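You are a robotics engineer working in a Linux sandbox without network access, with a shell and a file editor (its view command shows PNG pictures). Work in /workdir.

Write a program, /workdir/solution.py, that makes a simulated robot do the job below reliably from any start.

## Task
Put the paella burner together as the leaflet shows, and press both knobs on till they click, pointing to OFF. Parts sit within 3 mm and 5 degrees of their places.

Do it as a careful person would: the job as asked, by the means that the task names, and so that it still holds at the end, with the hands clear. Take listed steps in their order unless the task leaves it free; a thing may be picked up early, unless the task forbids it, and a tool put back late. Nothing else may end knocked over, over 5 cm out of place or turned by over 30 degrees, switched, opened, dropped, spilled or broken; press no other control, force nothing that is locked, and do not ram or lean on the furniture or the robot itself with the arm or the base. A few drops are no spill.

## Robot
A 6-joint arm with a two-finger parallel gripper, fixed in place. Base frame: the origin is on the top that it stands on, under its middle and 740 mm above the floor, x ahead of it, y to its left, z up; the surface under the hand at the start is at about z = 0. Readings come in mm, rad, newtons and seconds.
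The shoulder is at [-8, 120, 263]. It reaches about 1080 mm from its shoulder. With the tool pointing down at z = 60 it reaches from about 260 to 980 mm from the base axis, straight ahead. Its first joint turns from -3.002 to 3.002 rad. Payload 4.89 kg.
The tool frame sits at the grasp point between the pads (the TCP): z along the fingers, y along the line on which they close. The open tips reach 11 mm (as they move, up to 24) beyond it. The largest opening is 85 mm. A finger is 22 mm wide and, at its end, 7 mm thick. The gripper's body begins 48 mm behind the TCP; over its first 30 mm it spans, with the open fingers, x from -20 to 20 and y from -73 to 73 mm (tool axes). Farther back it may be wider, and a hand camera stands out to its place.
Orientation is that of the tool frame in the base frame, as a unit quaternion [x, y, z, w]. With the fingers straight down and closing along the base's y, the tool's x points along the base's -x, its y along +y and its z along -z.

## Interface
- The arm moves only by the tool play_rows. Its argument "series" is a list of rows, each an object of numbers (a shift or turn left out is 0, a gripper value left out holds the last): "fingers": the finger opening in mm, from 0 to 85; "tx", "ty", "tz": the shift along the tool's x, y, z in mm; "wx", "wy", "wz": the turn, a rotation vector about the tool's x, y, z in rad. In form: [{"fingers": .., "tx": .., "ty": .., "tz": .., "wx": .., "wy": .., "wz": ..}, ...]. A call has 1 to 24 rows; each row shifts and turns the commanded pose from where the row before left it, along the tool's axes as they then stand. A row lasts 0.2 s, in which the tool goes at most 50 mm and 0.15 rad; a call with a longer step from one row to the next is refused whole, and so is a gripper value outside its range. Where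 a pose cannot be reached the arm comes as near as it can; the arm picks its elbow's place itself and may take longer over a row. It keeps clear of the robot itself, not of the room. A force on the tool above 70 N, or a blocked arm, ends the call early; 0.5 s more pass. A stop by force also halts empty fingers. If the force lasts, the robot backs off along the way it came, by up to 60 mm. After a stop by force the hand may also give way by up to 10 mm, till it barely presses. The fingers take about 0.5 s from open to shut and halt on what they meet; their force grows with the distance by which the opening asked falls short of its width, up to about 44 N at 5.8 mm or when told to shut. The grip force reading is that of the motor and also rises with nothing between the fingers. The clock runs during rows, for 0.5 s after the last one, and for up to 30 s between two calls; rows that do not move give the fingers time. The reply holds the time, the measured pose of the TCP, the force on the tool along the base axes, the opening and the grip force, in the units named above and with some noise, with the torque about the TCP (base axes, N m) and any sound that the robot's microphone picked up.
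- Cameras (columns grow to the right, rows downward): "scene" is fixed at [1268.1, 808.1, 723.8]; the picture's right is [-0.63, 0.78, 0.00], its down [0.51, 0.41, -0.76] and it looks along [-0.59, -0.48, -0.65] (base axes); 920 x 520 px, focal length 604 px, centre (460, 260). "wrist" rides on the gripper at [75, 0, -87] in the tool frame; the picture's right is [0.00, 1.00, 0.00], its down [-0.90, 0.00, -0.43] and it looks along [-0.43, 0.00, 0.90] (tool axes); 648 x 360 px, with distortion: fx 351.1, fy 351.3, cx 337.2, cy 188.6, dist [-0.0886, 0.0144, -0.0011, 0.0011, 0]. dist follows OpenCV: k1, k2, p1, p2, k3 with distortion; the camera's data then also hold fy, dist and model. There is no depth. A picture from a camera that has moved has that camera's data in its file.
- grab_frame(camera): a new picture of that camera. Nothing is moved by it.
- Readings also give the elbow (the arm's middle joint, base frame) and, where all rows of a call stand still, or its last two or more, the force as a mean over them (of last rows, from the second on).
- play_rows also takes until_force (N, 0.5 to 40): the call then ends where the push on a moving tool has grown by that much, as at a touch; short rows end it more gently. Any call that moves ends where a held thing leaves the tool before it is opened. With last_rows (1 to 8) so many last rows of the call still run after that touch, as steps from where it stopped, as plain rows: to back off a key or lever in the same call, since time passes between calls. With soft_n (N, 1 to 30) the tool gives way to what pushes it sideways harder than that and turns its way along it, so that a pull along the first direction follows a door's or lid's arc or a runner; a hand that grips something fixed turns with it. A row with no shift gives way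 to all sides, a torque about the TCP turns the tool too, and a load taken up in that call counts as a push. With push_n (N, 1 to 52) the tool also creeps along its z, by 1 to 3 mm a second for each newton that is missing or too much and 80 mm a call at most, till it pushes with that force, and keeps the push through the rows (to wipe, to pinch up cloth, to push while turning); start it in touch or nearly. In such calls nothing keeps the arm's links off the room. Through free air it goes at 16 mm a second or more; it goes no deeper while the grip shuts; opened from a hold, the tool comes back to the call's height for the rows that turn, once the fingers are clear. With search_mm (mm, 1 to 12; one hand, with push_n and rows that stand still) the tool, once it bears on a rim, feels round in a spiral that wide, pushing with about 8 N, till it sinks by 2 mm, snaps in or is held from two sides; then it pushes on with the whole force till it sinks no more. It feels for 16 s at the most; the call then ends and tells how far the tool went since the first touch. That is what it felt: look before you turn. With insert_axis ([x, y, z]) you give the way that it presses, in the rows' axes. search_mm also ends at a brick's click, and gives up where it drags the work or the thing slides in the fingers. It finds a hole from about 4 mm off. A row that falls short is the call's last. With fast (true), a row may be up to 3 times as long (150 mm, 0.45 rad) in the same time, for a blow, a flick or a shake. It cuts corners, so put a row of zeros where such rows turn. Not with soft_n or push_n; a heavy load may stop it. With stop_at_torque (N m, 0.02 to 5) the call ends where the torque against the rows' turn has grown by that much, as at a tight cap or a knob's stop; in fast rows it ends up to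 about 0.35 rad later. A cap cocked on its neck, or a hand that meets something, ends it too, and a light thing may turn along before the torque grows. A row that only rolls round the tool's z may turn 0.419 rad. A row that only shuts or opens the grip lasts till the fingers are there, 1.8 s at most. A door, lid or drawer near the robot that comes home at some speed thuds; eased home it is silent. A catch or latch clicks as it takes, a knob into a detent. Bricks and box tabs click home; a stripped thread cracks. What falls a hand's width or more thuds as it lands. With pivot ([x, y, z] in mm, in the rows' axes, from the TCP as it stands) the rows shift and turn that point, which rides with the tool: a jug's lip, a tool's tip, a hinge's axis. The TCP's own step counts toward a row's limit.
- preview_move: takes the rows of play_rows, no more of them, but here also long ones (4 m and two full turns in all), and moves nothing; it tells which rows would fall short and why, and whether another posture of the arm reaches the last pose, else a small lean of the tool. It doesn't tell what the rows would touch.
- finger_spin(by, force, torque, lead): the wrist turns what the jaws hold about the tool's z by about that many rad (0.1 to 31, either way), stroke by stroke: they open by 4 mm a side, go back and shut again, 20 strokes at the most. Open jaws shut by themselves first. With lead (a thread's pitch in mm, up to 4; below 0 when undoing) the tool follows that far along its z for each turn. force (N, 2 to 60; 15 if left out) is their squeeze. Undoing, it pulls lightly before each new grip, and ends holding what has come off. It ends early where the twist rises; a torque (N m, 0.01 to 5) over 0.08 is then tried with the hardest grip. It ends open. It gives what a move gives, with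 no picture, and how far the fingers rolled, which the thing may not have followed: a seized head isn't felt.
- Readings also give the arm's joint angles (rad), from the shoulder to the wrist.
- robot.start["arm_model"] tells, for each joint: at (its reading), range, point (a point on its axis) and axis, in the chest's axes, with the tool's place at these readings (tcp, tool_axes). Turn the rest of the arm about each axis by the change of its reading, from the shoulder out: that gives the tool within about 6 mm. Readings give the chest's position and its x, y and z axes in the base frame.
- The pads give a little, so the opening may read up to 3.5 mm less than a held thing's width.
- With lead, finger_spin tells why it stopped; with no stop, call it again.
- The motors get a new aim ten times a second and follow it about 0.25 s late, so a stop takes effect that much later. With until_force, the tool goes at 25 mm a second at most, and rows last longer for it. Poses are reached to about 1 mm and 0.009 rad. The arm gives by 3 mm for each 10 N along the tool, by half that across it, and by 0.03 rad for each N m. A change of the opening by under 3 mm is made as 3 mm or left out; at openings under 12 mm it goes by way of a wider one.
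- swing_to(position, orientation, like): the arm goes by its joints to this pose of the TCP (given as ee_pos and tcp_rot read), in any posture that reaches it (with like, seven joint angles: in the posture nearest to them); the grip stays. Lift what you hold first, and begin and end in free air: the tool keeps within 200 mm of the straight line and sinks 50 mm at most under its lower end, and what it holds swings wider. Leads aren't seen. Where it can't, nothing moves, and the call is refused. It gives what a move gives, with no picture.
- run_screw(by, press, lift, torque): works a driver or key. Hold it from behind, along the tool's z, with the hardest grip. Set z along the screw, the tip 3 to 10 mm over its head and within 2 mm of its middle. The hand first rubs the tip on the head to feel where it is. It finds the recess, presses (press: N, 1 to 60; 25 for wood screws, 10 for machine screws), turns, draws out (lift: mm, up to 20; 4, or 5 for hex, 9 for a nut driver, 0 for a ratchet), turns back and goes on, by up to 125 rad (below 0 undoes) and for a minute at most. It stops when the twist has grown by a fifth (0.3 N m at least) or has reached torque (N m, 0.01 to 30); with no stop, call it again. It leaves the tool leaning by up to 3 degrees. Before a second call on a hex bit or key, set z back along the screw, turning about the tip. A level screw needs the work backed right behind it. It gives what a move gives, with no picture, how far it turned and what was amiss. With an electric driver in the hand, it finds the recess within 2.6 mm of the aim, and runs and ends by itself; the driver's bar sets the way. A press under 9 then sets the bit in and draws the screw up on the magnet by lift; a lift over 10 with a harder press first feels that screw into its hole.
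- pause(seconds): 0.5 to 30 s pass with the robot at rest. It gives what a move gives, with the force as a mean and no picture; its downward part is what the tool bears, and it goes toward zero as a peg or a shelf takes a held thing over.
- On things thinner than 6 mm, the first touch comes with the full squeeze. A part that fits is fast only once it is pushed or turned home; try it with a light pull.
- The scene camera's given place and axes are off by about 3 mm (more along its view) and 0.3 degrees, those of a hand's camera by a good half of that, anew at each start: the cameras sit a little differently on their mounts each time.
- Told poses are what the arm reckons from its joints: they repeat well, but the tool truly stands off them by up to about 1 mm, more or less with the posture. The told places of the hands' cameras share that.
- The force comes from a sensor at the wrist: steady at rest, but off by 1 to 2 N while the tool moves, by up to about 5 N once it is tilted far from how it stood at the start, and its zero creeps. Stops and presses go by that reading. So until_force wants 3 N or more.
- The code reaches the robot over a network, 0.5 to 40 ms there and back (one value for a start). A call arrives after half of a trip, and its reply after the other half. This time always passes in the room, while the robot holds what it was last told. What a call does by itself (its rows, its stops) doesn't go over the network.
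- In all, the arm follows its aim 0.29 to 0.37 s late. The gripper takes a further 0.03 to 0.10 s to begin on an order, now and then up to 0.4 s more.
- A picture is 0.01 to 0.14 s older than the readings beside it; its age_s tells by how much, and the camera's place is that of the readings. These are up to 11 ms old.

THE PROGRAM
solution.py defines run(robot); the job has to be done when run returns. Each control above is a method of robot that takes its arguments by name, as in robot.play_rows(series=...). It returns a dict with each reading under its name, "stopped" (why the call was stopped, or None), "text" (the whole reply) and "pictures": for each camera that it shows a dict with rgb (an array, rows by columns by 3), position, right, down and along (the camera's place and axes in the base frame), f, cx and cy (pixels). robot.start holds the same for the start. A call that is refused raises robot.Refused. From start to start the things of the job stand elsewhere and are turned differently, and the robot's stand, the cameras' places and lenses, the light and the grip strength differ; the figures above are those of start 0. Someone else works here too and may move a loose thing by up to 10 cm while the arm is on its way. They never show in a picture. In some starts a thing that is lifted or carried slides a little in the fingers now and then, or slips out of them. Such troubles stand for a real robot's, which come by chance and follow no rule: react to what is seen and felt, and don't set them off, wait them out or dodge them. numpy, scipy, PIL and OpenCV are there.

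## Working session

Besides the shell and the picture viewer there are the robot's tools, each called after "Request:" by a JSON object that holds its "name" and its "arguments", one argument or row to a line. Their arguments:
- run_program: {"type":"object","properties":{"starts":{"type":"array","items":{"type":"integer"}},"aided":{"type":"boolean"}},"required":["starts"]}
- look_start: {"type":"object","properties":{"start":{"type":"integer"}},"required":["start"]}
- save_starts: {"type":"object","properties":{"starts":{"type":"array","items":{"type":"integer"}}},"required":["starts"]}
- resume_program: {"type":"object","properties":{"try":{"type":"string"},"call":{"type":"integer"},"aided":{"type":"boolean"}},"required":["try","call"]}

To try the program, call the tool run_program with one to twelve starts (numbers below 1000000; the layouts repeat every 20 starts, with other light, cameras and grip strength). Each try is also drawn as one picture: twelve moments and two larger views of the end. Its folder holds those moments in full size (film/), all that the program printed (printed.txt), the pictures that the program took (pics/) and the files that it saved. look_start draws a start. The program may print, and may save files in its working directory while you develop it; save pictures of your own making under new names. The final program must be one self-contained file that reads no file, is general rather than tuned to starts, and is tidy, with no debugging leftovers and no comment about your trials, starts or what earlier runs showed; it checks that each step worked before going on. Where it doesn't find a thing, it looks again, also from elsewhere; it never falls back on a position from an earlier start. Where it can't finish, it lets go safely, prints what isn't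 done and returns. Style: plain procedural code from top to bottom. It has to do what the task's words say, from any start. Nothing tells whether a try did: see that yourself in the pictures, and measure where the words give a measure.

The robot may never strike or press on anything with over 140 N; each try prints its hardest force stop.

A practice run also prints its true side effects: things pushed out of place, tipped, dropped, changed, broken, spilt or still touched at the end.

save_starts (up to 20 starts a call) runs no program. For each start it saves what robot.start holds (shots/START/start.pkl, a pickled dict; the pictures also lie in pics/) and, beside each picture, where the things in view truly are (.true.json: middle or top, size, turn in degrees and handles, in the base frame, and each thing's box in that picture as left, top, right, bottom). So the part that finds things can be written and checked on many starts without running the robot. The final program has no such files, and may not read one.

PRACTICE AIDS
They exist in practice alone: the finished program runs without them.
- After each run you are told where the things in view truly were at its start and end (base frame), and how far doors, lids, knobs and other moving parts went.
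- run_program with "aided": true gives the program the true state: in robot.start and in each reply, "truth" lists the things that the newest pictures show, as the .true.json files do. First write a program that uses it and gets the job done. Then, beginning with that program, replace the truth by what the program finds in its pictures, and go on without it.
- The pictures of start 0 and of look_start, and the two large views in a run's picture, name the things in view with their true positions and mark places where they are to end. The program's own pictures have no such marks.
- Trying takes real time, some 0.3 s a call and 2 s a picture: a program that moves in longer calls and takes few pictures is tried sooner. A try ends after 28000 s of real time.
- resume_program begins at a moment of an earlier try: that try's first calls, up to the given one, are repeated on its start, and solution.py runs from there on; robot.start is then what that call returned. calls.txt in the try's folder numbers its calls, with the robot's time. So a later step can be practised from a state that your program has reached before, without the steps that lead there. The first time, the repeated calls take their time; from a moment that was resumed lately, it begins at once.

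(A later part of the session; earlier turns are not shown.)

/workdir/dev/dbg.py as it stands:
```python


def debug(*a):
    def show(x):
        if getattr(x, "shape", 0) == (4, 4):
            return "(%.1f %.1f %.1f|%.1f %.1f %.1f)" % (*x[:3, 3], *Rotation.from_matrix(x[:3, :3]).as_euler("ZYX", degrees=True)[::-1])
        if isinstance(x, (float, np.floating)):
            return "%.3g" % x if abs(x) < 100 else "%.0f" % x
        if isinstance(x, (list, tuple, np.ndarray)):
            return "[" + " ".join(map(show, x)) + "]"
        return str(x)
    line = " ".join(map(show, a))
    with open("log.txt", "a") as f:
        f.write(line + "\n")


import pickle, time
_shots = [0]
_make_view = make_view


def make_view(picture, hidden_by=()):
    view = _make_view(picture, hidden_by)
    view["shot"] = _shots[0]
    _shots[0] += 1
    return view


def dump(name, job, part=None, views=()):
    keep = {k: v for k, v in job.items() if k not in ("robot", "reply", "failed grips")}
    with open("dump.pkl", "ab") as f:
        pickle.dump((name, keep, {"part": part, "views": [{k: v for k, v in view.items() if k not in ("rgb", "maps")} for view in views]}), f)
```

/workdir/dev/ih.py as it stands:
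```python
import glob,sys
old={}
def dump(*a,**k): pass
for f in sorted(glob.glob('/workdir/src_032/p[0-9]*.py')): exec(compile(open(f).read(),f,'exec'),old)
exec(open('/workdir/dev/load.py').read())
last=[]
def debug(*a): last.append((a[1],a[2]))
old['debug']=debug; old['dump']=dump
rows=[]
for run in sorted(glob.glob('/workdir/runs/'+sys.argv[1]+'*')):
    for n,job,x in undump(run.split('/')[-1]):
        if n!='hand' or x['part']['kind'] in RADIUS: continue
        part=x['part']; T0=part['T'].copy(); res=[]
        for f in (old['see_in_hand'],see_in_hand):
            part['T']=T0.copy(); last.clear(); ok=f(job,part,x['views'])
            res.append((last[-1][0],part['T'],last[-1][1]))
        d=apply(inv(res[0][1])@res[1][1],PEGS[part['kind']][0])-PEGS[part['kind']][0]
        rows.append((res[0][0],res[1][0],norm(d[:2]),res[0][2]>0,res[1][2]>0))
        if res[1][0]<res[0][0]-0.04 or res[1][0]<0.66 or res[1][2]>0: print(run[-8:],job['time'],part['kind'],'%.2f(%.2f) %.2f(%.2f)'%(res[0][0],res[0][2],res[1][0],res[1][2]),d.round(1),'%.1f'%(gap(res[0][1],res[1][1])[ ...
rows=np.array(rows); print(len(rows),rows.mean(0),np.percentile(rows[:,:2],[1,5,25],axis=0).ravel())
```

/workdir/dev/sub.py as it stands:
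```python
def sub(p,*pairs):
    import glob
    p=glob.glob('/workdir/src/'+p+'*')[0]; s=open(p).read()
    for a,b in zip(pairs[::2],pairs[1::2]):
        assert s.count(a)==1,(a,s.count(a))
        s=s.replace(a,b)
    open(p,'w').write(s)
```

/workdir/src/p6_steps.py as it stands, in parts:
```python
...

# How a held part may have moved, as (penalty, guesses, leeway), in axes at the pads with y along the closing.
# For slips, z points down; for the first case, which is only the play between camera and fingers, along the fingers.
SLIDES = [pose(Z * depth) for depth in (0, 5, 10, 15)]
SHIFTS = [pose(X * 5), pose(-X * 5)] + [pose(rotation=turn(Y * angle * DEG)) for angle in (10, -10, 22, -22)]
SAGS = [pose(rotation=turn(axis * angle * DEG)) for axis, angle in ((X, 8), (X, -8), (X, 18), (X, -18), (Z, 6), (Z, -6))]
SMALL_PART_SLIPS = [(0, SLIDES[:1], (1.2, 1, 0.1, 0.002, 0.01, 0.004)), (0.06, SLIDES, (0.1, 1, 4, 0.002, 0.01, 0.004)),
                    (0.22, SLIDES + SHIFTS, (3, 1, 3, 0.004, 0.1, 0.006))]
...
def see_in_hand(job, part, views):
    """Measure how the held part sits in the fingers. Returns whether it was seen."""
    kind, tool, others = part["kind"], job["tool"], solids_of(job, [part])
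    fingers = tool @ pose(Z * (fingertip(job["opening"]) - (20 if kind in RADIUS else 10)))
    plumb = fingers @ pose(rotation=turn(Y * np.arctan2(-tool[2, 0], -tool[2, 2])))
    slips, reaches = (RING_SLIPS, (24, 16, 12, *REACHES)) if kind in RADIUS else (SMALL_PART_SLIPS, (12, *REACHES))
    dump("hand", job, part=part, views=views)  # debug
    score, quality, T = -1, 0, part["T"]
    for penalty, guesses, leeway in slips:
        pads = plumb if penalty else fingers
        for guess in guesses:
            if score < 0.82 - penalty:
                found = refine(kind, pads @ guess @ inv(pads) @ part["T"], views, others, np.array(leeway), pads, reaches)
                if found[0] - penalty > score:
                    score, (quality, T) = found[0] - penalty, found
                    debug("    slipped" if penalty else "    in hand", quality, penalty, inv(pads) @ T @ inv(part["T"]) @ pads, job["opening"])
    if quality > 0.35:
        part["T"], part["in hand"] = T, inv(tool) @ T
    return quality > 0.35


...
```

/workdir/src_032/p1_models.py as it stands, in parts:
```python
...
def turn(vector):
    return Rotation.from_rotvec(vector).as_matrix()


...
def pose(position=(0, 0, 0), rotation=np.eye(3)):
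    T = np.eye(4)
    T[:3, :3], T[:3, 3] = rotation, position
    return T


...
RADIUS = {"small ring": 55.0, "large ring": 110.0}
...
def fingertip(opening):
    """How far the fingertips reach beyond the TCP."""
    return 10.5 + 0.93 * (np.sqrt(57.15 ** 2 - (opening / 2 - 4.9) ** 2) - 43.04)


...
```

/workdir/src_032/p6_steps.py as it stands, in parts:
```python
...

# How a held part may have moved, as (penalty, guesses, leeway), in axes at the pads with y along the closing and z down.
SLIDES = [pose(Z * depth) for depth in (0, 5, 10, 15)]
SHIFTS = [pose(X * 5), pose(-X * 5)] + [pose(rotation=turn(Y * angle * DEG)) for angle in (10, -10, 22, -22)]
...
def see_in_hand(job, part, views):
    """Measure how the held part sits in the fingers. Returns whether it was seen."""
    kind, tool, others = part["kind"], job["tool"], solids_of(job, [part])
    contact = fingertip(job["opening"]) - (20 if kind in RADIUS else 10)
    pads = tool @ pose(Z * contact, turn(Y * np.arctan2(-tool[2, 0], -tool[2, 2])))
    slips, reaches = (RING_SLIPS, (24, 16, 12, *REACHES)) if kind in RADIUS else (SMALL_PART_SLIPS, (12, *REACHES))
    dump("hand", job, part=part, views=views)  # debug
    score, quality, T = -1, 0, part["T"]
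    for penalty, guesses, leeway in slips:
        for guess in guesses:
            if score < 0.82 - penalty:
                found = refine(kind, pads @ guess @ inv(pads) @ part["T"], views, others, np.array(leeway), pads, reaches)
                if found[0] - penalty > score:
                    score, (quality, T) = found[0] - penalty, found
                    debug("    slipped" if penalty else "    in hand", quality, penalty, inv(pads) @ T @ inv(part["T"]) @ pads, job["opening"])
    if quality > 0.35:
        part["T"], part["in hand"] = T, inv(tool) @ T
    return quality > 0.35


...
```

```bash
cd /workdir && export OMP_NUM_THREADS=1 OPENBLAS_NUM_THREADS=1 && cat > /tmp/t5.py <<'EOF'
exec(open('dev/sub.py').read())
sub('p6','''# How a held part may have moved, as (penalty, guesses, leeway), in axes at the pads with y along the closing.
# For slips, z points down; for the first case, which is only the play between camera and fingers, along the fingers.
''','''# How a held part may have moved, as (penalty, guesses, leeway), in axes at the pads with y along the closing and z down.
''',
'(1.2, 1, 0.1, 0.002','(1.2, 1, 0.6, 0.002',
'''    fingers = tool @ pose(Z * (fingertip(job["opening"]) - (20 if kind in RADIUS else 10)))
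    plumb = fingers @ pose(rotation=turn(Y * np.arctan2(-tool[2, 0], -tool[2, 2])))
''','''    contact = fingertip(job["opening"]) - (20 if kind in RADIUS else 10)
    pads = tool @ pose(Z * contact, turn(Y * np.arctan2(-tool[2, 0], -tool[2, 2])))
''',
'''        pads = plumb if penalty else fingers
''','')
EOF
python /tmp/t5.py; sed -i 's/ or res\[1\]\[2\]>0: print/ or norm(d[:2])>1: print/' dev/ih.py
(python dev/ih.py 033 > /tmp/ih33.txt 2>&1 &) ; python dev/ih.py 030 > /tmp/ih30.txt 2>&1; sleep 40; cat /tmp/ih30.txt /tmp/ih33.txt | grep -v "start301 [5-8]"
```

```text
_start62 370.7 support 0.82(0.22) 0.60(0.00) [ 0.  -0.5  0.5] 0.4
_start62 422.3 support 0.76(0.06) 0.76(0.00) [-1.7 -0.1  1.9] 0.0
_start63 371.0 support 0.63(0.06) 0.77(0.00) [ 0.1  2.  -0.1] 0.1
_start63 510.7 support 0.76(0.06) 0.83(0.06) [-1.9 -0.1 -0.3] 0.2
_start63 514.2 support 0.75(0.00) 0.86(0.00) [-1.8 -0.   0.3] 0.1
_start63 645.4 knob 0.27(0.00) 0.92(0.00) [-0.3 -2.1  0.2] 0.1
_start63 653.1 knob 0.40(0.00) 0.86(0.00) [ 0.2 -1.   0.3] 0.1
_start66 362.7 support 0.83(0.06) 0.83(0.00) [-0.2 -1.   0.9] 0.8
_start66 429.1 support 0.69(0.06) 0.87(0.00) [-0.  -1.6 -0.2] 0.1
_start70 340.5 support 0.74(0.06) 0.79(0.00) [ 0.  -1.3  0.2] 0.1
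_start71 659.8 knob 0.26(0.00) 0.78(0.00) [0.3 2.5 0.1] 0.0
_start71 667.4 knob 0.24(0.00) 0.68(0.00) [-0.2  2.3  0.1] 0.1
_start74 343.8 support 0.84(0.06) 0.86(0.00) [ 0.  -1.1  0.1] 0.1
_start79 422.8 support 0.35(0.06) 0.75(0.00) [ 2.2 -0.6 -1.2] 0.1
_start79 432.6 support 0.34(0.00) 0.77(0.00) [ 2.  -0.3  0.7] 0.1
_start79 484.2 support 0.73(0.06) 0.76(0.00) [ 0.  -1.8  0.4] 0.1
200 [0.82 0.85 0.31 0.14 0.03] [0.27 0.68 0.63 0.74 0.79 0.81]
start219 417.2 support 0.79(0.00) 0.70(0.00) [ 0.1 -0.2 -0. ] 0.2
start219 422.6 support 0.68(0.06) 0.86(0.00) [ 0.  -2.3  0.1] 0.1
start302 452.6 support 0.53(0.22) 0.79(0.00) [-0.4 -1.3  0.2] 1.7
start302 875.8 knob 0.32(0.00) 0.92(0.00) [ 0.4 -1.9  0.2] 0.1
start302 882.5 knob 0.35(0.00) 0.87(0.00) [-0.3 -1.3  0.3] 0.1
start303 470.9 support 0.40(0.00) 0.74(0.00) [ 1.5 -0.4  1.4] 1.0
start303 625.5 support 0.82(0.22) 0.69(0.00) [4.1 0.  1.5] 9.4
start309 485.1 knob 0.28(0.00) 0.89(0.00) [ 0.1 -2.1  0.3] 0.0
start309 491.8 knob 0.39(0.00) 0.88(0.00) [-0.2 -1.   0.3] 0.0
start310 436.6 support 0.57(0.06) 0.66(0.00) [-0.  -0.9 -0. ] 0.1
start310 440.6 support 0.76(0.00) 0.70(0.00) [ 0.1 -0.3  0.1] 0.2
start311 500.8 support 0.80(0.22) 0.71(0.00) [-0.9 -0.1  2.4] 1.7
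start311 676.5 knob 0.40(0.00) 0.71(0.00) [ 0.3  1.4 -0.1] 0.2
start311 680.6 knob 0.62(0.00) 0.64(0.00) [ 0.1  0.2 -0.2] 0.1
start313 340.2 support 0.70(0.06) 0.87(0.00) [-0.1 -1.5 -0.1] 0.1
start314 491.2 knob 0.89(0.00) 0.84(0.00) [-0.4 -0.1  0.7] 0.2
start317 461.8 support 0.73(0.00) 0.77(0.00) [-1.1 -0.5  1.3] 0.3
start317 714.4 support 0.82(0.22) 0.73(0.00) [-0.1 -0.1  0.1] 1.4
start318 639.3 knob 0.25(0.00) 0.91(0.00) [ 0.6  2.3 -0.1] 0.1
start318 646.4 knob 0.26(0.00) 0.85(0.00) [0.6 2.4 0. ] 0.0
start318 704.3 knob 0.26(0.00) 0.87(0.00) [-0.6  2.3 -0.1] 0.1
start318 711.1 knob 0.26(0.00) 0.84(0.00) [-0.5  2.1  0.3] 0.1
252 [0.8  0.83 0.35 0.12 0.06] [0.26 0.61 0.56 0.67 0.76 0.8 ]
```

```bash
cd /workdir; ls; ls src dev; wc -l src/*.py; cat dev/sub.py; cat mk.sh; cat final.py
```

```text
__pycache__
dev
final.py
mk.sh
pics
runs
shots
solution.py
src
src_018
src_020
src_023
src_030
src_032
start0
dev:
dbg.py
dims.py
edge.py
edge2.py
ev1.py
ev2.py
ex1.py
ex2.py
ex3.py
ex4.py
ex5.py
ex6.py
ex7.py
ex8.py
ex_base.py
fing.py
fing2.py
fing3.py
fitframe.py
fitparts.py
frame4.pkl
g2.py
g3.py
g4.py
geo.py
hand.pkl
ih.py
ih2.py
kin.py
lf.py
lf2.py
lf3.py
lf4.py
lg.sh
load.py
mc.py
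mc2.py
mod.py
off.py
pp.py
pt.py
ring110.pkl
ring55.pkl
rp.py
sheet.py
shots4.pkl
solution_032.py
st1.py
sub.py
sum.py
t.py
tb.py
tumb.py
w301.py
w318.py
why15.py
x_drop.py
x_take.py

src:
p1_models.py
p2_vision.py
p3_motion.py
p4_finding.py
p5_planning.py
p6_steps.py
  257 src/p1_models.py
  256 src/p2_vision.py
  255 src/p3_motion.py
  427 src/p4_finding.py
  223 src/p5_planning.py
  311 src/p6_steps.py
 1729 total
def sub(p,*pairs):
    import glob
    p=glob.glob('/workdir/src/'+p+'*')[0]; s=open(p).read()
    for a,b in zip(pairs[::2],pairs[1::2]):
        assert s.count(a)==1,(a,s.count(a))
        s=s.replace(a,b)
    open(p,'w').write(s)
#!/bin/sh
cd /workdir; (for f in src/p[0-9]*.py; do cat $f; printf '\n\n'; done; cat dev/dbg.py $1) > solution.py; python -m py_compile solution.py
import glob,re
text="\n\n".join(open(f).read().rstrip("\n")+"\n" for f in sorted(glob.glob("/workdir/src/p[0-9]*.py")))
text="".join(l for l in text.splitlines(True) if "debug" not in l)
open("/workdir/solution.py","w").write(text); compile(text,"solution.py","exec")
```

```bash
cd /workdir; cat src/p4*.py
```

```text
# ---------------------------------------------------------------- what things look like

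def frame_template():
    spokes = [turn(Z * k * 120 * DEG).T for k in range(3)]
    return (marks("dark", 0.45, np.vstack([grid(range(15, 140, 15), [0], [48]) @ s for s in spokes]))
            + marks("dark", 0.15, np.vstack([grid([150], [0], (24, 72)) @ s for s in spokes]))
            + marks("dark", -0.15, np.vstack([grid(range(40, 140, 20), (-28, 28), [48]) @ s for s in spokes[1:]]))
            + marks("white", 0.25, grid((184, 212, 240), (-47, -15, 15, 47), [66])))


def leaflet_template():
    sides = [(x, 0.537 * z, z) for x in (-202, 202) for z in (30, 60, 120, 180, 240)]
    face = np.vstack([grid(range(-200, 201, 40), [3], [6]), sides])
    return (marks("white", 0.5, face) + marks("wood", 0.3, grid(range(-200, 201, 40), [-10], [0]))
            + marks("wood", 0.2, grid((-222, 222), (-6, 2), [0])))


def holder_template():
    edges = np.vstack([grid([-50], range(-60, 61, 10), [30]), grid(range(-40, 41, 10), (-68, 68), [30]),
                       grid((42, 50), range(-60, 61, 20), [54])])
    return (marks("dark", 0.25, grid((-33, -27), (-48, -42, -3, 3, 42, 48), [30]))
            + marks("dark", -0.1, grid((-43, -30, -17), (-60, -22, 22, 60), [30]))
            + marks("wood", 0.1, grid((0, 25), (-60, -22, 22, 60), [30])) + marks("edge", 0.3, edges)
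            + marks("dim", 0.15, border(48, 66, 12, 12)) + marks("dim", -0.1, border(66, 84, 0, 12)))


def rice_box_template():
    return (marks("white", 0.3, grid((-35, 0, 35), (-15, 15), (72, 150))) + marks("wood", 0.15, grid((-40, 0, 40), [-50], [0]))
            + marks("red", 0.25, grid(range(-40, 41, 20), [-32], [12])) + marks("wood", 0.1, grid((-75, 75), [-30], [0]))
            + marks("wood", -0.2, grid((-35, 0, 35), (-15, 15), [12])))


def table_template():
    top = np.vstack([border(635, 335, 0, 50), border(400, 150, 0, 100)])
    return marks("wood", 0.6, top) + marks("wood", -0.4, border(670, 370, 0, 50))


def table_edge_template():
    return [mark for d in (-24, -12, -4, 4, 12, 24) for mark in marks("wood", -np.sign(d) / 6, border(650 + d, 350 + d, 0, 40))]


def ring_template(name, T):
    radius = RADIUS[name]
    beside = np.vstack([circle(radius - 17, 12), circle(radius + 17, 12)])
    return marks("red", 0.6, apply(T, circle(radius, 24) + 30 * Z)) + marks("red", -0.4, apply(T, beside + 30 * Z))


def dark_template(kind, T, core, white=()):
    """A black part in pose T: dark at its core, and not dark a little way outside its plan."""
    core, body = apply(T, core), apply(T, SKIN[kind])
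    outside = (core[:, None] + np.vstack([circle(r, 8) for r in (10, 15, 20)])).reshape(-1, 3)
    away = cKDTree(body[:, :2]).query(outside[:, :2])[0]
    outside = outside[(away > 5) & (away < 11)]
    outside = outside[np.unique(np.round(outside[:, :2] / 11), axis=0, return_index=True)[1]]
    spot = 0.2 if len(white) else 0
    return (marks("dark", 0.55 - spot / 2, core) + marks("dark", spot / 2 - 0.45, outside)
            + (marks("white", spot, apply(T, white)) if spot else []))


def support_template(T):
    core = np.vstack([grid([0], [0], (-18, -9)), grid((-3, 3), (-3, 3), (4, 16, 29)), grid(range(14, 50, 10), [0], (22, 30)),
                      grid(range(53, 84, 7), [0], [30])])
    return dark_template("support", T, core)


def knob_template(T):
    core = np.vstack([circle(11, 8)[1:] + 5 * Z, grid((-9, -3), [0], [20])])
    return dark_template("knob", T, core, [(4, -1, 24), (4, 1, 24), (8, 0, 24)] if T[2, 2] > 0.9 else ())


# The ways in which a part may rest, each with its template. The first three need nothing but the table.
ON_SIDE = [pose((0, 0, 8), turn(Y * 2.9 * DEG) @ turn(X * side * 90 * DEG)) for side in (1, -1)]
RESTS = {"support": ON_SIDE + [pose((0, 0, 22.8), turn(Y * 32 * DEG)), pose((0, 0, 30)), pose((0, 0, -18)),
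                               pose((0, 0, 34), turn(X * np.pi)), pose((0, 0, 8), turn(-Y * 90 * DEG))],
         "knob": [np.eye(4)] + [pose((0, 0, 16.3), turn(Y * side * 92.9 * DEG)) for side in (1, -1)]
         + [pose((0, 0, 16.9), turn(X * side * 118.6 * DEG)) for side in (1, -1)] + [pose((0, 0, 24), turn(X * np.pi))],
         "small ring": [np.eye(4)], "large ring": [np.eye(4)]}
TEMPLATES = {"support": [support_template(T) for T in RESTS["support"]], "knob": [knob_template(T) for T in RESTS["knob"]],
             "frame": [frame_template()], "leaflet": [leaflet_template()], "holder": [holder_template()],
             "small ring": [ring_template("small ring", np.eye(4))], "large ring": [ring_template("large ring", np.eye(4))],
             "table": [table_template()], "table's edge": [table_edge_template()], "rice box": [rice_box_template()]}


# ---------------------------------------------------------------- finding things

def middle_of(thing):
    return apply(thing["T"], SKIN[thing["kind"]].mean(0))


def things_of(job, kind):
    return [thing for thing in job["things"] if thing["kind"] == kind]


def seat_pose(job, kind, seat):
    return job["frame"]["T"] @ SEATS[kind][seat]


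def free_seats(job, kind):
    return [seat for seat in range(len(SEATS[kind])) if all(t.get("seat") != seat for t in things_of(job, kind))]


def peg_offsets(part, target):
    """How far each of a part's pegs is from its place, in the target's axes."""
    return apply(inv(target) @ part["T"], PEGS[part["kind"]]) - PEGS[part["kind"]]


def seat_of(job, part):
    """The seat that a part has entered with all its pegs, or None."""
    kind = part["kind"]
    for seat in range(len(SEATS[kind])):
        target = seat_pose(job, kind, seat)
        offsets, angles = peg_offsets(part, target), rotvec(inv(target) @ part["T"])
        if (norm(offsets[:, :2], axis=1).max() < 2.5 and -3 < offsets[:, 2].max() < DEPTH[kind] - 2.5
                and abs(angles[2]) < 4 * DEG and norm(angles[:2]) < 7 * DEG):
            return seat
    return None


def seen_values(views, maps, points, solids):
    """The sum of the maps' values at some points over all views that show them, and the number of those views."""
    total, count = np.zeros(len(points)), np.zeros(len(points))
    for view, image in zip(views, maps):
        seen = in_sight(view, points, solids)
        total, count = total + seen * sample(image, project(view, points)[None])[0], count + seen
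    return total, count


def flame_hole_turn(name, T, views, others):
    """The small turn that lays a ring's flame holes on those in the views, and how clearly they show."""
    holes, angles = FLAME_HOLES[name], every(0.25)
    scene, darkness, total, count = placed(SOLIDS[name], T) + others, [], 0, 0
    for view in views:
        red = cv2.GaussianBlur(view["rgb"][..., 0].astype(np.float32), (0, 0), 0.6)
        darkness.append(1 - red / np.maximum(cv2.morphologyEx(red, cv2.MORPH_CLOSE, np.ones((11, 11))), 1))
    for side in (-1, 1):
        row = circle(RADIUS[name] + side * 4.3, len(angles)) + 38.6 * Z
        values, seen = seen_values(views, darkness, apply(T, row), scene)
        values -= seen * values.sum() / max(seen.sum(), 1)
        total, count = total - side * (values * np.exp(1j * holes * angles)).sum(), count + seen.sum()
    return np.angle(total) / holes, abs(total) / max(count, 200)


def spigot_turn(name, T, views, others):
    """Of the turns that keep the flame holes in place, the one that shows brass at the spigot, and its lead over the next."""
    turns = every(360 / FLAME_HOLES[name])[:FLAME_HOLES[name]]
    spigot = np.vstack([circle(8, 12) + (*SPIGOT[name], z) for z in (3, 7, 11, 15)])
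    tube, brass = placed(SOLIDS[name][:-3], T) + others, []
    for view in views:
        level = np.log(cv2.GaussianBlur(view["rgb"].astype(np.float32), (0, 0), 0.7) + 8)
        yellow = level[..., 1] - level[..., 2]
        brass.append(ramp(yellow - np.median(yellow[colour_maps(view)["wood"] > 0]), 0.3, 0.8).astype(np.float32))
    values, seen = seen_values(views, brass, np.vstack([apply(T @ flat_pose(0, 0, 0, a), spigot) for a in turns]), tube)
    scores = values.reshape(len(turns), -1).sum(1) / (seen.reshape(len(turns), -1).sum(1) + 8)
    return turns[scores.argmax()], np.diff(np.sort(scores)[-2:])[0]


def colour_share(kind, T, views, others):
    """How much of a part's visible surface has the part's colour."""
    maps = [colour_maps(view)["red" if kind in RADIUS else "dark"] for view in views]
    points = apply(T, SKIN[kind][::max(len(SKIN[kind]) // 400, 1)])
    values, seen = seen_values(views, maps, points, placed(SOLIDS[kind], T) + others)
    return 0.5 + 0.5 * values.sum() / (seen.sum() + 5)


def refine(kind, T, views, others, sigma=LOOSE, axes=None, reaches=REACHES):
    """The quality of a part's fit and its fitted pose. A ring's turn comes from its flame holes."""
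    if kind in RADIUS and axes is None:
        sigma = np.r_[sigma[:5], 1e-4]
    fitted, share, _ = fit(kind, T, views, others, sigma, axes, reaches)
    if kind in RADIUS:
        fine, clearness = flame_hole_turn(kind, fitted, views, others)
        fitted = fitted @ flat_pose(0, 0, 0, fine if clearness > 0.008 else 0)
    return share * colour_share(kind, fitted, views, others), fitted


def possible(job, part, T):
    """Whether a part can be at T: neither sunk into the table nor where another one is known to be."""
    points, middle = apply(inv(job["table"]) @ T, SKIN[part["kind"]]), middle_of(dict(part, T=T))
    sunk = (points[:, 2] < -12) & (np.abs(points[:, :2]) < (625, 320)).all(1)
    return not sunk.any() and all(norm(middle_of(t) - middle) > 10 for t in things_of(job, part["kind"]) if t is not part)


def best_fits(job, part, guesses, views, reaches=REACHES):
    """The (quality, pose) that some guesses at a part's pose lead to, the best first."""
    others = solids_of(job, [part])
    fits = [refine(part["kind"], T, views, others, reaches=reaches) for T in guesses]
    return sorted(((quality * possible(job, part, T), T) for quality, T in fits), key=lambda f: -f[0])


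def candidates(job, part, views, area, count, guesses):
    """Fitted (quality, pose) of the parts of this kind in an area, the best first, none inside another."""
    kind, cell = part["kind"], np.clip(min(view["T"][2, 3] for view in views) / 170, 1.5, 3)
    yaws = every({"support": 5, "knob": 15}.get(kind, 360))
    found = search(views, TEMPLATES[kind], area, cell, yaws, solids_of(job, [part]), count + 1, 25)
    likely, best = [T @ RESTS[kind][n] for score, n, T in found[:7 * count] if score > 0.45], []
    for quality, T in best_fits(job, part, guesses + likely, views):
        body = cKDTree(apply(T, SKIN[kind])[:, :2])
        if all((body.query(apply(B, SKIN[kind][::9])[:, :2])[0] < 2).mean() < 0.3 for _, B in best):
            best.append((quality, T))
    return best


def tumbled(job, part, views, area):
    """Quality and pose of the best fit of a part that lies at any slant and height, as after a fall onto something."""
    kind, others = part["kind"], solids_of(job, [part])
    if kind == "support":
        template = support_template
        turns = [turn(Y * pitch * DEG) @ turn(X * roll) for pitch in range(-60, 61, 20) for roll in every(45)]
    elif kind == "knob":
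        template = knob_template
        turns = [turn(Y * tilt * DEG) @ turn(Z * spin) for tilt in range(0, 181, 30) for spin in every(45)]
    else:
        template = partial(ring_template, kind)
        turns = [turn(Y * tilt * DEG) for tilt in range(0, 41, 8)]
    rests = [pose(Z * (height - (SKIN[kind] @ R[2]).min()), R) for R in turns for height in range(0, 97, 16)]
    masks = others if kind in RADIUS else [s for s in others if s["paint"] not in ("red", "white")]
    found = search(views, [template(T) for T in rests], area, 3, every(10 if kind == "support" else 20), masks)
    best = best_fits(job, part, [T @ rests[n] for _, n, T in found[:40]], views, (12, *REACHES))[0][1]
    centre, turns = SKIN[kind].mean(0), [turn(Z * yaw) @ lying[:3, :3] for lying in RESTS[kind] for yaw in every(30)]
    return best_fits(job, part, [best] + [pose(apply(best, centre) - R @ centre, R) for R in turns], views, (12, *REACHES))[0]


def table_area(job, margin=0):
    return apply(job["table"], border(650 + margin, 350 + margin, 0, 10))


def move_frame(job, T):
    """The parts that sit on the frame go along with it."""
    change = T @ inv(job["frame"]["T"])
    for thing in job["things"]:
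        if thing is job["frame"] or "seat" in thing:
            thing["T"] = change @ thing["T"]


def track_frame(job, views, slack=1.5):
    """Correct the frame's pose from some views. Returns whether they show it about where it was."""
    frame, sigma = job["frame"], np.array([slack, slack, 0.03, 2e-4, 2e-4, slack / 200])
    T, share, _ = fit("frame", frame["T"], views, solids_of(job, [frame]), sigma)
    debug("    frame", share, inv(frame["T"]) @ T)
    if share > 0.5:
        move_frame(job, T)
    return share > 0.5


def find_frame(job, views, area):
    others = solids_of(job, [t for t in job["things"] if t["kind"] not in BULKY and t is not job["held"]])
    found = raised(search(views, TEMPLATES["frame"], area, 4, every(2), others)[0][2], job["frame"]["T"][2, 3])
    guesses = [job["frame"]["T"]] + [found @ flat_pose(0, 0, 0, yaw) for yaw in every(120)]
    T, share, _ = max((fit("frame", guess, views, others, ON_TABLE) for guess in guesses), key=lambda f: f[1])
    debug("  find frame", share, T)
    if share > 0.42:
        move_frame(job, T)
    return share > 0.42


def locate_frame(job):
    """Find the frame near where it was or, failing that, anywhere on the table."""
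    frame = job["frame"]
    views = look_at(job, apply(frame["T"], (60, 0, 50)), 480, 8 * DEG)
    if views and find_frame(job, views, around(frame["T"][:3, 3], 150)):
        return True
    return find_frame(job, sweep(job), table_area(job))


def measure_frame(job):
    """Locate the frame and measure it from close by. Returns the views, or none if they don't show it."""
    views = []
    if locate_frame(job):
        for x, distance, slant in ((170, 250, 25), (30, 340, 25)):
            views += look_at(job, apply(job["frame"]["T"], (x, 0, 60)), distance, slant * DEG, views)
    return views if views and track_frame(job, views, 6) else []


def find_leaflet(table, views, cell):
    """Score and pose of the leaflet, which stands about parallel to the wall."""
    yaws = heading(table[:3, 0]) + np.arange(-24, 25, cell / 3) * DEG
    score, _, T = search(views, TEMPLATES["leaflet"], apply(table, border(450, 260, 0, 10)), cell, yaws, SOLIDS["stand"])[0]
    return score, T


def find_bulky_things(job, views, cell):
    """List anew the robot's stand, the wall, the leaflet and the rice box."""
    poses = {"stand": np.eye(4), "wall": job["table"], "leaflet": find_leaflet(job["table"], views, cell)[1]}
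    job["things"] = [t for t in job["things"] if t["kind"] not in BULKY] + [{"kind": kind, "T": T} for kind, T in poses.items()]
    by_the_wall = apply(job["table"], grid((-610, 610), (120, 310), [0]))
    score, _, T = search(views, TEMPLATES["rice box"], by_the_wall, 6, every(10), solids_of(job))[0]
    debug("  table", job["table"], "leaflet", poses["leaflet"], "rice", score, T)
    if score > 0.45:
        job["things"].append({"kind": "rice box", "T": T})


def first_look(job):
    """The table, the frame and the bulky things, roughly, from the fixed camera. The leaflet tells where the wall is."""
    views = [look_from_afar(job)]
    table = search(views, TEMPLATES["table"], around(np.zeros(2), 800), 12, every(2, 180))[0][2]
    job["table"] = max((table @ flat_pose(0, 0, 0, yaw) for yaw in every(180)), key=lambda T: find_leaflet(T, views, 6)[0])
    frame = search(views, TEMPLATES["frame"], table_area(job), 5, every(3), SOLIDS["stand"])[0][2]
    job["frame"] = {"kind": "frame", "T": frame}
    job["things"] = [job["frame"]]
    find_bulky_things(job, views, 6)


def sweep(job):
    """Pictures from high above: along the table and, with the camera turned, back again. Each sweep has other stops."""
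    toward = np.sign(apply(inv(job["table"]), job["tool"][:3, 3])[0]) or 1
    shift, slant = (((0, 0), 8), ((-70, -90), 20), ((50, 70), 0))[job["sweeps"] % 3]
    job["sweeps"] += 1
    views = []
    for x, y, across in [(x, -90, 0) for x in range(480, -481, -240)] + [(x, -170, 90) for x in (-330, 0, 330)]:
        bearing = heading(job["table"][:3, 0]) + across * DEG
        target = apply(job["table"], (toward * x + shift[0], y + shift[1], 0))
        views += look_at(job, target, 520, slant * DEG, bearings=(bearing, bearing + np.pi))
    return views or [look_from_afar(job)]


def calibrate(job):
    """Find how the hand's camera truly sits, from views all round the frame. Returns whether they agree."""
    frame, views = job["frame"], []
    shots = ((170, 200, 15), (20, 260, 40), (170, 210, 38), (20, 260, 15), (100, 300, 5), (100, 230, 30))
    for k, (x, distance, slant) in enumerate(shots):
        bearing = heading(frame["T"][:3, 3]) + (k - 2.5) * 60 * DEG
        views += look_at(job, apply(frame["T"], (x, 0, 50)), distance, slant * DEG, bearings=[bearing])
    T, share, mount = fit("frame", raised(frame["T"], TABLE_TOP - frame["T"][2, 3]), views, solids_of(job, [frame]),
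                          np.array([8, 8, 0.001, 0.003, 0.003, 0.1]), reaches=(12, *REACHES, 1.5), free_camera=True)
    debug("calibrate", len(views), share, T, mount)
    if share < 0.7 or len(views) < 4:
        return False
    move_frame(job, T)
    job["mount"] = job["mount"] @ mount
    return True


def calibrated_afar(job):
    """A picture from the fixed camera, whose pose is corrected by the frame in it."""
    view, frame = look_from_afar(job), job["frame"]
    _, share, mount = fit("frame", frame["T"], [view], solids_of(job, [frame]), np.full(6, 1e-4), free_camera=True)
    debug("    scene", share, mount)
    if share > 0.7:
        job["scene mount"], view["T"] = job["scene mount"] @ mount, view["T"] @ mount
    return view


def survey(job):
    """Look the table over and list anew all that lies about on it."""
    views, table = sweep(job), job["table"]
    job["things"] = [t for t in job["things"] if t["kind"] in BULKY + ("frame",) or "seat" in t]
    yaws = heading(table[:3, 0]) + np.linspace(-3, 3, 13) * DEG
    job["table"] = search(views, TEMPLATES["table's edge"], around(table[:3, 3], 70), 4, yaws, SOLIDS["stand"])[0][2]
    find_bulky_things(job, views + [calibrated_afar(job)], 3)
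    for kind in ("large ring", "small ring", "knob", "support"):
        seats = [seat_pose(job, kind, seat) for seat in free_seats(job, kind)]
        found = candidates(job, {"kind": kind}, views, table_area(job, 25), len(seats), seats) if seats else []
        for quality, T in found[:len(seats) + 1]: debug("  found", kind, quality, T)
        job["things"] += [{"kind": kind, "T": T, "setbacks": 0, "presses": 0}
                          for quality, T in found[:len(seats)] if quality > 0.3]
    score, _, T = search(views, TEMPLATES["holder"], table_area(job), 3, every(4), solids_of(job))[0]
    debug("  holder", score, T)
    if score > 0.2:
        job["things"].append({"kind": "holder", "T": fit("holder", T, views, solids_of(job), ON_TABLE)[0]})


def settled(job, part, views, quality, T):
    """A small part that lies nearly as it would on the bare table is fitted as lying so, if the views allow."""
    kind, others = part["kind"], solids_of(job, [part])
    for lying in RESTS[kind] if kind not in RADIUS else []:
        tilt = T[:3, :3] @ lying[:3, :3].T
        if tilt[2, 2] > np.cos(10 * DEG) and abs(T[2, 3] - lying[2, 3]) < 6:
            flat = flat_pose(*T[:2, 3], TABLE_TOP, heading(tilt[:, 0])) @ lying
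            found = refine(kind, flat, views, others, ON_TABLE, pose(flat[:3, 3]))
            debug("    settled", quality, found[0], inv(T) @ found[1])
            if found[0] > quality - 0.04:
                return found
    return quality, T


def locate(job, part, views, reach):
    """Update a part's pose from close views. Returns whether it is clearly there."""
    seats = [seat_pose(job, part["kind"], seat) for seat in free_seats(job, part["kind"])]
    quality, T = best_fits(job, part, [part["T"]] + [S for S in seats if gap(S, part["T"])[0] < reach], views)[0]
    if quality < 0.7:
        quality, T = candidates(job, part, views, around(middle_of(part), reach), 1, [T])[0]
    quality, T = settled(job, part, views, quality, T)
    debug("  locate", part["kind"], len(views), quality, T)
    if quality > 0.45:
        part["T"] = T
    return quality > 0.45


def inspect(job, part):
    """Look at a part closely from two or more sides. Returns the views if its pose is now well known, else none."""
    kind = part["kind"]
    distance = {"large ring": 330, "small ring": 230}.get(kind, 200)
    for height, reach in ((distance + 40, 160), (480, 320)):
        views = look_at(job, middle_of(part), height, 12 * DEG)
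        if views and locate(job, part, views, reach):
            break
    else:
        return []
    for _ in range(4):
        views += look_at(job, middle_of(part), distance, 38 * DEG, views)
        if len(views) < 2 or not locate(job, part, views, 90):
            return []
        if kind not in RADIUS or seat_of(job, part) is not None:
            return views
        others = solids_of(job, [part])
        clearness = flame_hole_turn(kind, part["T"], views, others)[1]
        coarse, lead = spigot_turn(kind, part["T"], views, others)
        part["T"] = part["T"] @ flat_pose(0, 0, 0, coarse)
        debug("  ring turn", clearness, lead, part["T"])
        if clearness > 0.008 and lead > 0.15:
            return views
    return []


def find_fallen(job, part):
    """Search from three sides for a part that is not in any of its usual poses. Returns whether it was found."""
    target, views = np.r_[middle_of(part)[:2], 40], []
    for slant in (10, 32, 32):
        views += look_at(job, target, 400 if part["kind"] in RADIUS else 300, slant * DEG, views)
    if len(views) < 2:
        return False
    track_frame(job, views)
    quality, T = tumbled(job, part, views, around(target, 150))
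    debug("  fallen", quality, T)
    if quality > 0.45:
        part["T"] = T
    return quality > 0.45
```

```bash
cd /workdir; cat src/p6*.py
```

```text
# ---------------------------------------------------------------- handling a part

# How a held part may have moved, as (penalty, guesses, leeway), in axes at the pads with y along the closing and z down.
SLIDES = [pose(Z * depth) for depth in (0, 5, 10, 15)]
SHIFTS = [pose(X * 5), pose(-X * 5)] + [pose(rotation=turn(Y * angle * DEG)) for angle in (10, -10, 22, -22)]
SAGS = [pose(rotation=turn(axis * angle * DEG)) for axis, angle in ((X, 8), (X, -8), (X, 18), (X, -18), (Z, 6), (Z, -6))]
SMALL_PART_SLIPS = [(0, SLIDES[:1], (1.2, 1, 0.6, 0.002, 0.01, 0.004)), (0.06, SLIDES, (0.1, 1, 4, 0.002, 0.01, 0.004)),
                    (0.22, SLIDES + SHIFTS, (3, 1, 3, 0.004, 0.1, 0.006))]
RING_SLIPS = [(0, SLIDES[:1], (1, 0.5, 1, 0.1, 0.1, 0.1)), (0.08, SLIDES + SHIFTS + SAGS, (3, 1, 3, 0.1, 0.1, 0.1))]


def leave(job, opening):
    """Open the fingers and draw the hand back along them."""
    job["held"] = None
    set_fingers(job, opening)
    start = job["aim"]
    glide(job, start @ pose(-Z * 12), 5)
    glide(job, start @ pose(-Z * STAND_OFF))


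def see_in_hand(job, part, views):
    """Measure how the held part sits in the fingers. Returns whether it was seen."""
    kind, tool, others = part["kind"], job["tool"], solids_of(job, [part])
    contact = fingertip(job["opening"]) - (20 if kind in RADIUS else 10)
    pads = tool @ pose(Z * contact, turn(Y * np.arctan2(-tool[2, 0], -tool[2, 2])))
    slips, reaches = (RING_SLIPS, (24, 16, 12, *REACHES)) if kind in RADIUS else (SMALL_PART_SLIPS, (12, *REACHES))
    dump("hand", job, part=part, views=views)  # debug
    score, quality, T = -1, 0, part["T"]
    for penalty, guesses, leeway in slips:
        for guess in guesses:
            if score < 0.82 - penalty:
                found = refine(kind, pads @ guess @ inv(pads) @ part["T"], views, others, np.array(leeway), pads, reaches)
                if found[0] - penalty > score:
                    score, (quality, T) = found[0] - penalty, found
                    debug("    slipped" if penalty else "    in hand", quality, penalty, inv(pads) @ T @ inv(part["T"]) @ pads, job["opening"])
    if quality > 0.35:
        part["T"], part["in hand"] = T, inv(tool) @ T
    return quality > 0.35


def take(job, part, move):
    """Grip a part and lift it. Returns whether it is held."""
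    grip, kind, opening = move["grip"], part["kind"], move["taking"]["opening"]
    set_fingers(job, opening)
    if not travel(job, part["T"] @ pose(grip["aside"]) @ grip["T"] @ pose(-Z * STAND_OFF)):
        return False
    quality, T = refine(kind, part["T"], [look(job)], solids_of(job, [part]), np.repeat([0.1, 0.001], 3))
    debug("  before grip", quality, inv(part["T"]) @ T)
    if quality < 0.3:
        return False
    goal, beside = T @ grip["T"], T @ pose(grip["aside"]) @ grip["T"]
    if glide(job, beside @ pose(-Z * 10), 5, until_force=8) and follow(job, [[beside], [goal]], 2, until_force=8):
        rest(job)
        error = inv(job["tool"]) @ goal
        set_fingers(job, 0)
        debug("  gripped", error, job["opening"], job["reply"]["finger_force"])
        if -5.5 < job["opening"] - grip["width"] < 2.5:
            # The pads square the part up, except within their own plane.
            part["in hand"] = pose(error[:3, 3] * (1, 0, 1), turn(Y * rotvec(error)[1])) @ inv(grip["T"])
            job["held"] = part
    if job["held"] is None:
        job["failed grips"].append(grip)
        leave(job, opening)
        return False
    way_in = plan_way_in(job, part)
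    if way_in: debug("  way in", from_edge(job, middle_of(part)), way_in[1][:3, 3] - job["aim"][:3, 3])
    if way_in is None:
        glide(job, raised(job["aim"], DEPTH[kind] + 8), 4)
    elif glide(job, way_in[0], 4):
        glide(job, way_in[1], 5, until_force=8)
    way = job["held"] and way_up(obstacles(job, part), job["aim"], 110, job["opening"], load_of(job))
    if way and follow(job, [way], 15):
        see_in_hand(job, part, [look(job)] + ([look_from_afar(job)] if kind in RADIUS else []))
    return job["held"] is not None


def hold_at(job, part, target, height, pace, force=10):
    """Bring the held part to a height over a target. Returns whether it met nothing on the way."""
    return glide(job, raised(target, height) @ inv(part["in hand"]), pace, until_force=force) and job["held"] is part


def lay_down(job, part, target, opening):
    """Lower the held part onto the table and let it go. Returns whether it got there."""
    if not travel(job, raised(target, 45) @ inv(part["in hand"])):
        return False
    see_in_hand(job, part, [look(job)] + ([look_from_afar(job)] if part["kind"] in RADIUS else []))
    if hold_at(job, part, target, 8, 5):
        hold_at(job, part, target, -5, 1.2, 7)
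    debug("  laid", inv(target) @ part["T"])
    if job["held"] is None or peg_offsets(part, target)[:, 2].min() > 12:
        return False
    leave(job, opening)
    return True


def set_aside(job, part):
    """Get rid of the held part: on a free spot or, if there is none, by lowering it where it is."""
    room, grip = obstacles(job, part), {"T": inv(part["in hand"]), "width": job["opening"] + 2}
    for poses in stopovers(job, part, room):
        ways = [(way["cost"] + cost + gap(T, part["T"])[1], way["opening"], T)
                for T, cost in poses for way in [access(room, part["kind"], T, grip)] if way]
        for _, opening, T in sorted(ways, key=lambda way: way[0])[:2]:
            if job["held"] is None or lay_down(job, part, T, opening):
                return
    if job["held"] is part:
        glide(job, raised(job["aim"], -job["aim"][2, 3]), 3, until_force=7)
        leave(job, job["opening"] + 16)


def line_up(job, part, seat):
    """Bring the held part just over its seat, by pictures that show both. Returns what went wrong, if anything."""
    kind = part["kind"]
    for height in (DEPTH[kind] + 12, DEPTH[kind] + 5):
        views = [look(job)]
        if job["held"] is part and not track_frame(job, views):
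            return "frame"
        if job["held"] is None or not see_in_hand(job, part, views + ([calibrated_afar(job)] if kind in RADIUS else [])):
            return "part"
        if not hold_at(job, part, seat_pose(job, kind, seat), height, 4):
            return "way"
    return None


def insert(job, part, seat, short):
    """Lower the held part into its seat, feeling for the hole if it stops early. Returns whether it went in."""
    kind, target = part["kind"], seat_pose(job, part["kind"], seat)
    entered = {"knob": 6, "support": 19}.get(kind, 8)
    hold_at(job, part, target, short - 0.5, 1.5)
    rest(job)
    debug("  lowered", inv(target) @ part["T"], peg_offsets(part, target)[:, 2], job["reply"]["mean force"])
    if job["held"] is part and peg_offsets(part, target)[:, 2].mean() > (entered if kind in RADIUS else short + 4):
        play(job, [{"tz": 0.0}], push_n=9, search_mm=4, insert_axis=(-job["tool"][2, :3]).tolist())
        rest(job)
        debug("  felt", inv(target) @ part["T"], job["reply"]["mean force"])
        job["aim"] = job["tool"]
    if job["held"] is None or peg_offsets(part, target)[:, 2].mean() > entered:
        return False
    if kind == "knob" and press_till_click(job):
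        job["clicked"].add(seat)
    return kind != "knob" or seat in job["clicked"] or peg_offsets(part, target)[0, 2] < 3


def press_till_click(job):
    """Push straight down, harder and harder, until a click is heard, and ease off again. Returns whether it was."""
    snaps, zero, start = job["snaps"], rest(job)[2], job["aim"]
    for depth in np.arange(2, 20, 1.3):
        glide(job, raised(start, -depth), 1.5)
        force = rest(job)[2] - zero
        debug("    press", depth, force, job["tool"][:3, 3] - start[:3, 3])
        if job["snaps"] > snaps or force > 38:
            break
    glide(job, raised(job["aim"], 0.3 * max(force, 0)), 2)
    return job["snaps"] > snaps


def put_in(job, part, seat, grip):
    """Carry the held part to a seat, set it in and let it go. Returns whether that worked."""
    kind = part["kind"]
    for _ in range(4):
        target = seat_pose(job, kind, seat)
        leaving = seating(obstacles(job, part), kind, target, grip)
        if not (leaving and travel(job, raised(target, DEPTH[kind] + 35) @ inv(part["in hand"]))):
            return False
        trouble = line_up(job, part, seat)
        if not trouble and insert(job, part, seat, leaving["short"]):
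            leave(job, leaving["opening"])
            return True
        glide(job, raised(job["aim"], DEPTH[kind] + 15), 4)
        if trouble == "part" or (trouble == "frame" and not measure_frame(job)) or job["held"] is None:
            return False
    return False


def push_clear(job, part, start, end):
    """Push a part that the hand cannot take where it lies a little way along the table."""
    set_fingers(job, 0)
    if travel(job, start @ pose(-Z * STAND_OFF)):
        if glide(job, start, 5, until_force=8):
            glide(job, end, 5, until_force=12)
            part["T"] = job["aim"] @ inv(start) @ part["T"]
            glide(job, blend(job["aim"], start, 5 / max(gap(job["aim"], start)[0], 5)), 5)
        glide(job, job["aim"] @ pose(-Z * STAND_OFF), 10)


def press_home(job, part, seat):
    """Push down with the shut fingertips on a part that is in its seat but not yet home."""
    kind, room = part["kind"], obstacles(job, part)
    offsets = peg_offsets(part, seat_pose(job, kind, seat))[:, 2]
    top = apply(part["T"], (*PEGS[kind][offsets.argmax(), :2], {"knob": 24, "support": 34}.get(kind, 39)))
    poses = [pose(top, turn(Z * yaw) @ turn(Y * (np.pi + lean * DEG))) @ pose(-Z * fingertip(0))
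             for lean in (0, 20) for yaw in every(30)]
    T = max(poses, key=lambda P: min(clearance(room, raised(P, up), 0) for up in (-offsets.max(), 30))
            - 20 * P[2, 2] - gap(P, job["tool"])[1])
    set_fingers(job, 0)
    if travel(job, raised(T, 25)):
        glide(job, raised(T, -offsets.max() - 10), 1.5, until_force=15)
        debug("  pressed", job["tool"][:3, 3] - T[:3, 3])
        if kind == "knob" and (press_till_click(job) or part["presses"]):
            job["clicked"].add(seat)
        glide(job, raised(T, 25), 8)
    part["presses"] += 1


# ---------------------------------------------------------------- the job

def is_home(job, part, seat):
    target = seat_pose(job, part["kind"], seat)
    return (peg_offsets(part, target)[:, 2].max() < 2 and gap(target, part["T"])[1] < 4.5 * DEG
            and (part["kind"] != "knob" or seat in job["clicked"]))


def move_part(job, part):
    """Take a part to a seat or a better place; one that is hemmed in is pushed free. Returns whether it got on."""
    move, done = plan_move(job, part), False
    if move is None: dump("none", job, part=part)  # debug
    push = None if move else plan_push(job, part)
    if not move: debug("  push", push)
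    if push:
        push_clear(job, part, *push)
        return False
    move = move or plan_move(job, part, brush=3)
    debug("  move", move and [move["seat"], move["cost"], move["grip"]["cost"], move["grip"]["width"], move["taking"]["opening"], move["leaving"]["opening"], move["leaving"]["short"], part["T"] @ move["grip"]["T"], move["target"]])
    if move and take(job, part, move):
        part["presses"] = 0
        if move["seat"] is None:
            done = lay_down(job, part, move["target"], move["leaving"]["opening"])
        else:
            done = put_in(job, part, move["seat"], move["grip"])
    if job["held"] is part:
        set_aside(job, part)
    return done


def advance(job, part):
    """Look at a part and do the next thing that it needs. Returns False if it is not to be seen."""
    views = inspect(job, part) or inspect(job, part) or (find_fallen(job, part) and inspect(job, part))
    if not views:
        return False
    if part["T"][2, 3] > 45 and not track_frame(job, views):
        measure_frame(job)
    seat = seat_of(job, part)
    debug("  state", seat, [inv(seat_pose(job, part["kind"], s)) @ part["T"] for s in free_seats(job, part["kind"]) if gap(seat_pose(job, part["kind"], s), part["T"])[0] < 40])
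    if seat is not None and is_home(job, part, seat):
        part["seat"] = seat
    elif seat is not None and part["presses"] < 2:
        press_home(job, part, seat)
    else:
        job["last"] = part
        if not move_part(job, part):
            print(f"The {part['kind']} needs another attempt.")
            part["setbacks"] += 1
    return True


def fill_seats(job, kind):
    """Fill the seats of one kind. Returns whether all are filled."""
    for _ in range(6 + 6 * len(SEATS[kind])):
        if not free_seats(job, kind):
            break
        loose = [part for part in things_of(job, kind) if "seat" not in part]
        # The part just handled comes first, then those that are not upright, as they suit fewer seats.
        part = min(loose, key=lambda p: (p["setbacks"] - 1.5 * (p is job["last"]), p["T"][2, 2]), default=None)
        debug("==", kind, job["time"], part and part["T"])
        if part is None or not advance(job, part):
            measure_frame(job)
            survey(job)
    return not free_seats(job, kind)


def check_burner(job):
    """Look the whole burner over; a part that does not show in its place counts as loose again."""
    views = measure_frame(job)
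    for part in [thing for thing in job["things"] if "seat" in thing]:
        quality, part["T"] = refine(part["kind"], part["T"], views, solids_of(job, [part]), np.repeat([0.5, 0.01], 3))
        debug("check", part["kind"], quality, inv(seat_pose(job, part["kind"], part["seat"])) @ part["T"])
        if quality < 0.4 or seat_of(job, part) is None or not is_home(job, part, part["seat"]):
            del part["seat"]


def fit_parts(job):
    """Fit what is still loose, in the leaflet's order, going on only while each step works. Returns whether all did."""
    return all(fill_seats(job, kind) for kind in SEATS)


def assemble(job):
    if not any(locate_frame(job) and calibrate(job) for _ in range(4)):
        print("The burner's frame was not found.")
        return
    survey(job)
    if fit_parts(job):
        check_burner(job)
        fit_parts(job)


def run(robot):
    job = {"robot": robot, "held": None, "last": None, "mount": np.eye(4), "scene mount": np.eye(4),
           "failed grips": [], "clicked": set(), "snaps": 0, "sweeps": 0}
    note(job, robot.start)
    job["aim"] = job["tool"]
    first_look(job)
    try:
        assemble(job)
    except robot.Refused as refusal:
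        print("A move was refused:", refusal)
        job["aim"] = job["tool"]
    if job["held"] is not None:
        set_aside(job, job["held"])
    go_to_view(job, middle_of(job["frame"]), 480, 0)
    missing = [f"{len(free_seats(job, kind))} {kind}(s)" for kind in SEATS if free_seats(job, kind)]
    print("Not fitted: " + ", ".join(missing) if missing else "The burner is assembled.")
    debug("END", job["time"], missing, time.process_time())
```

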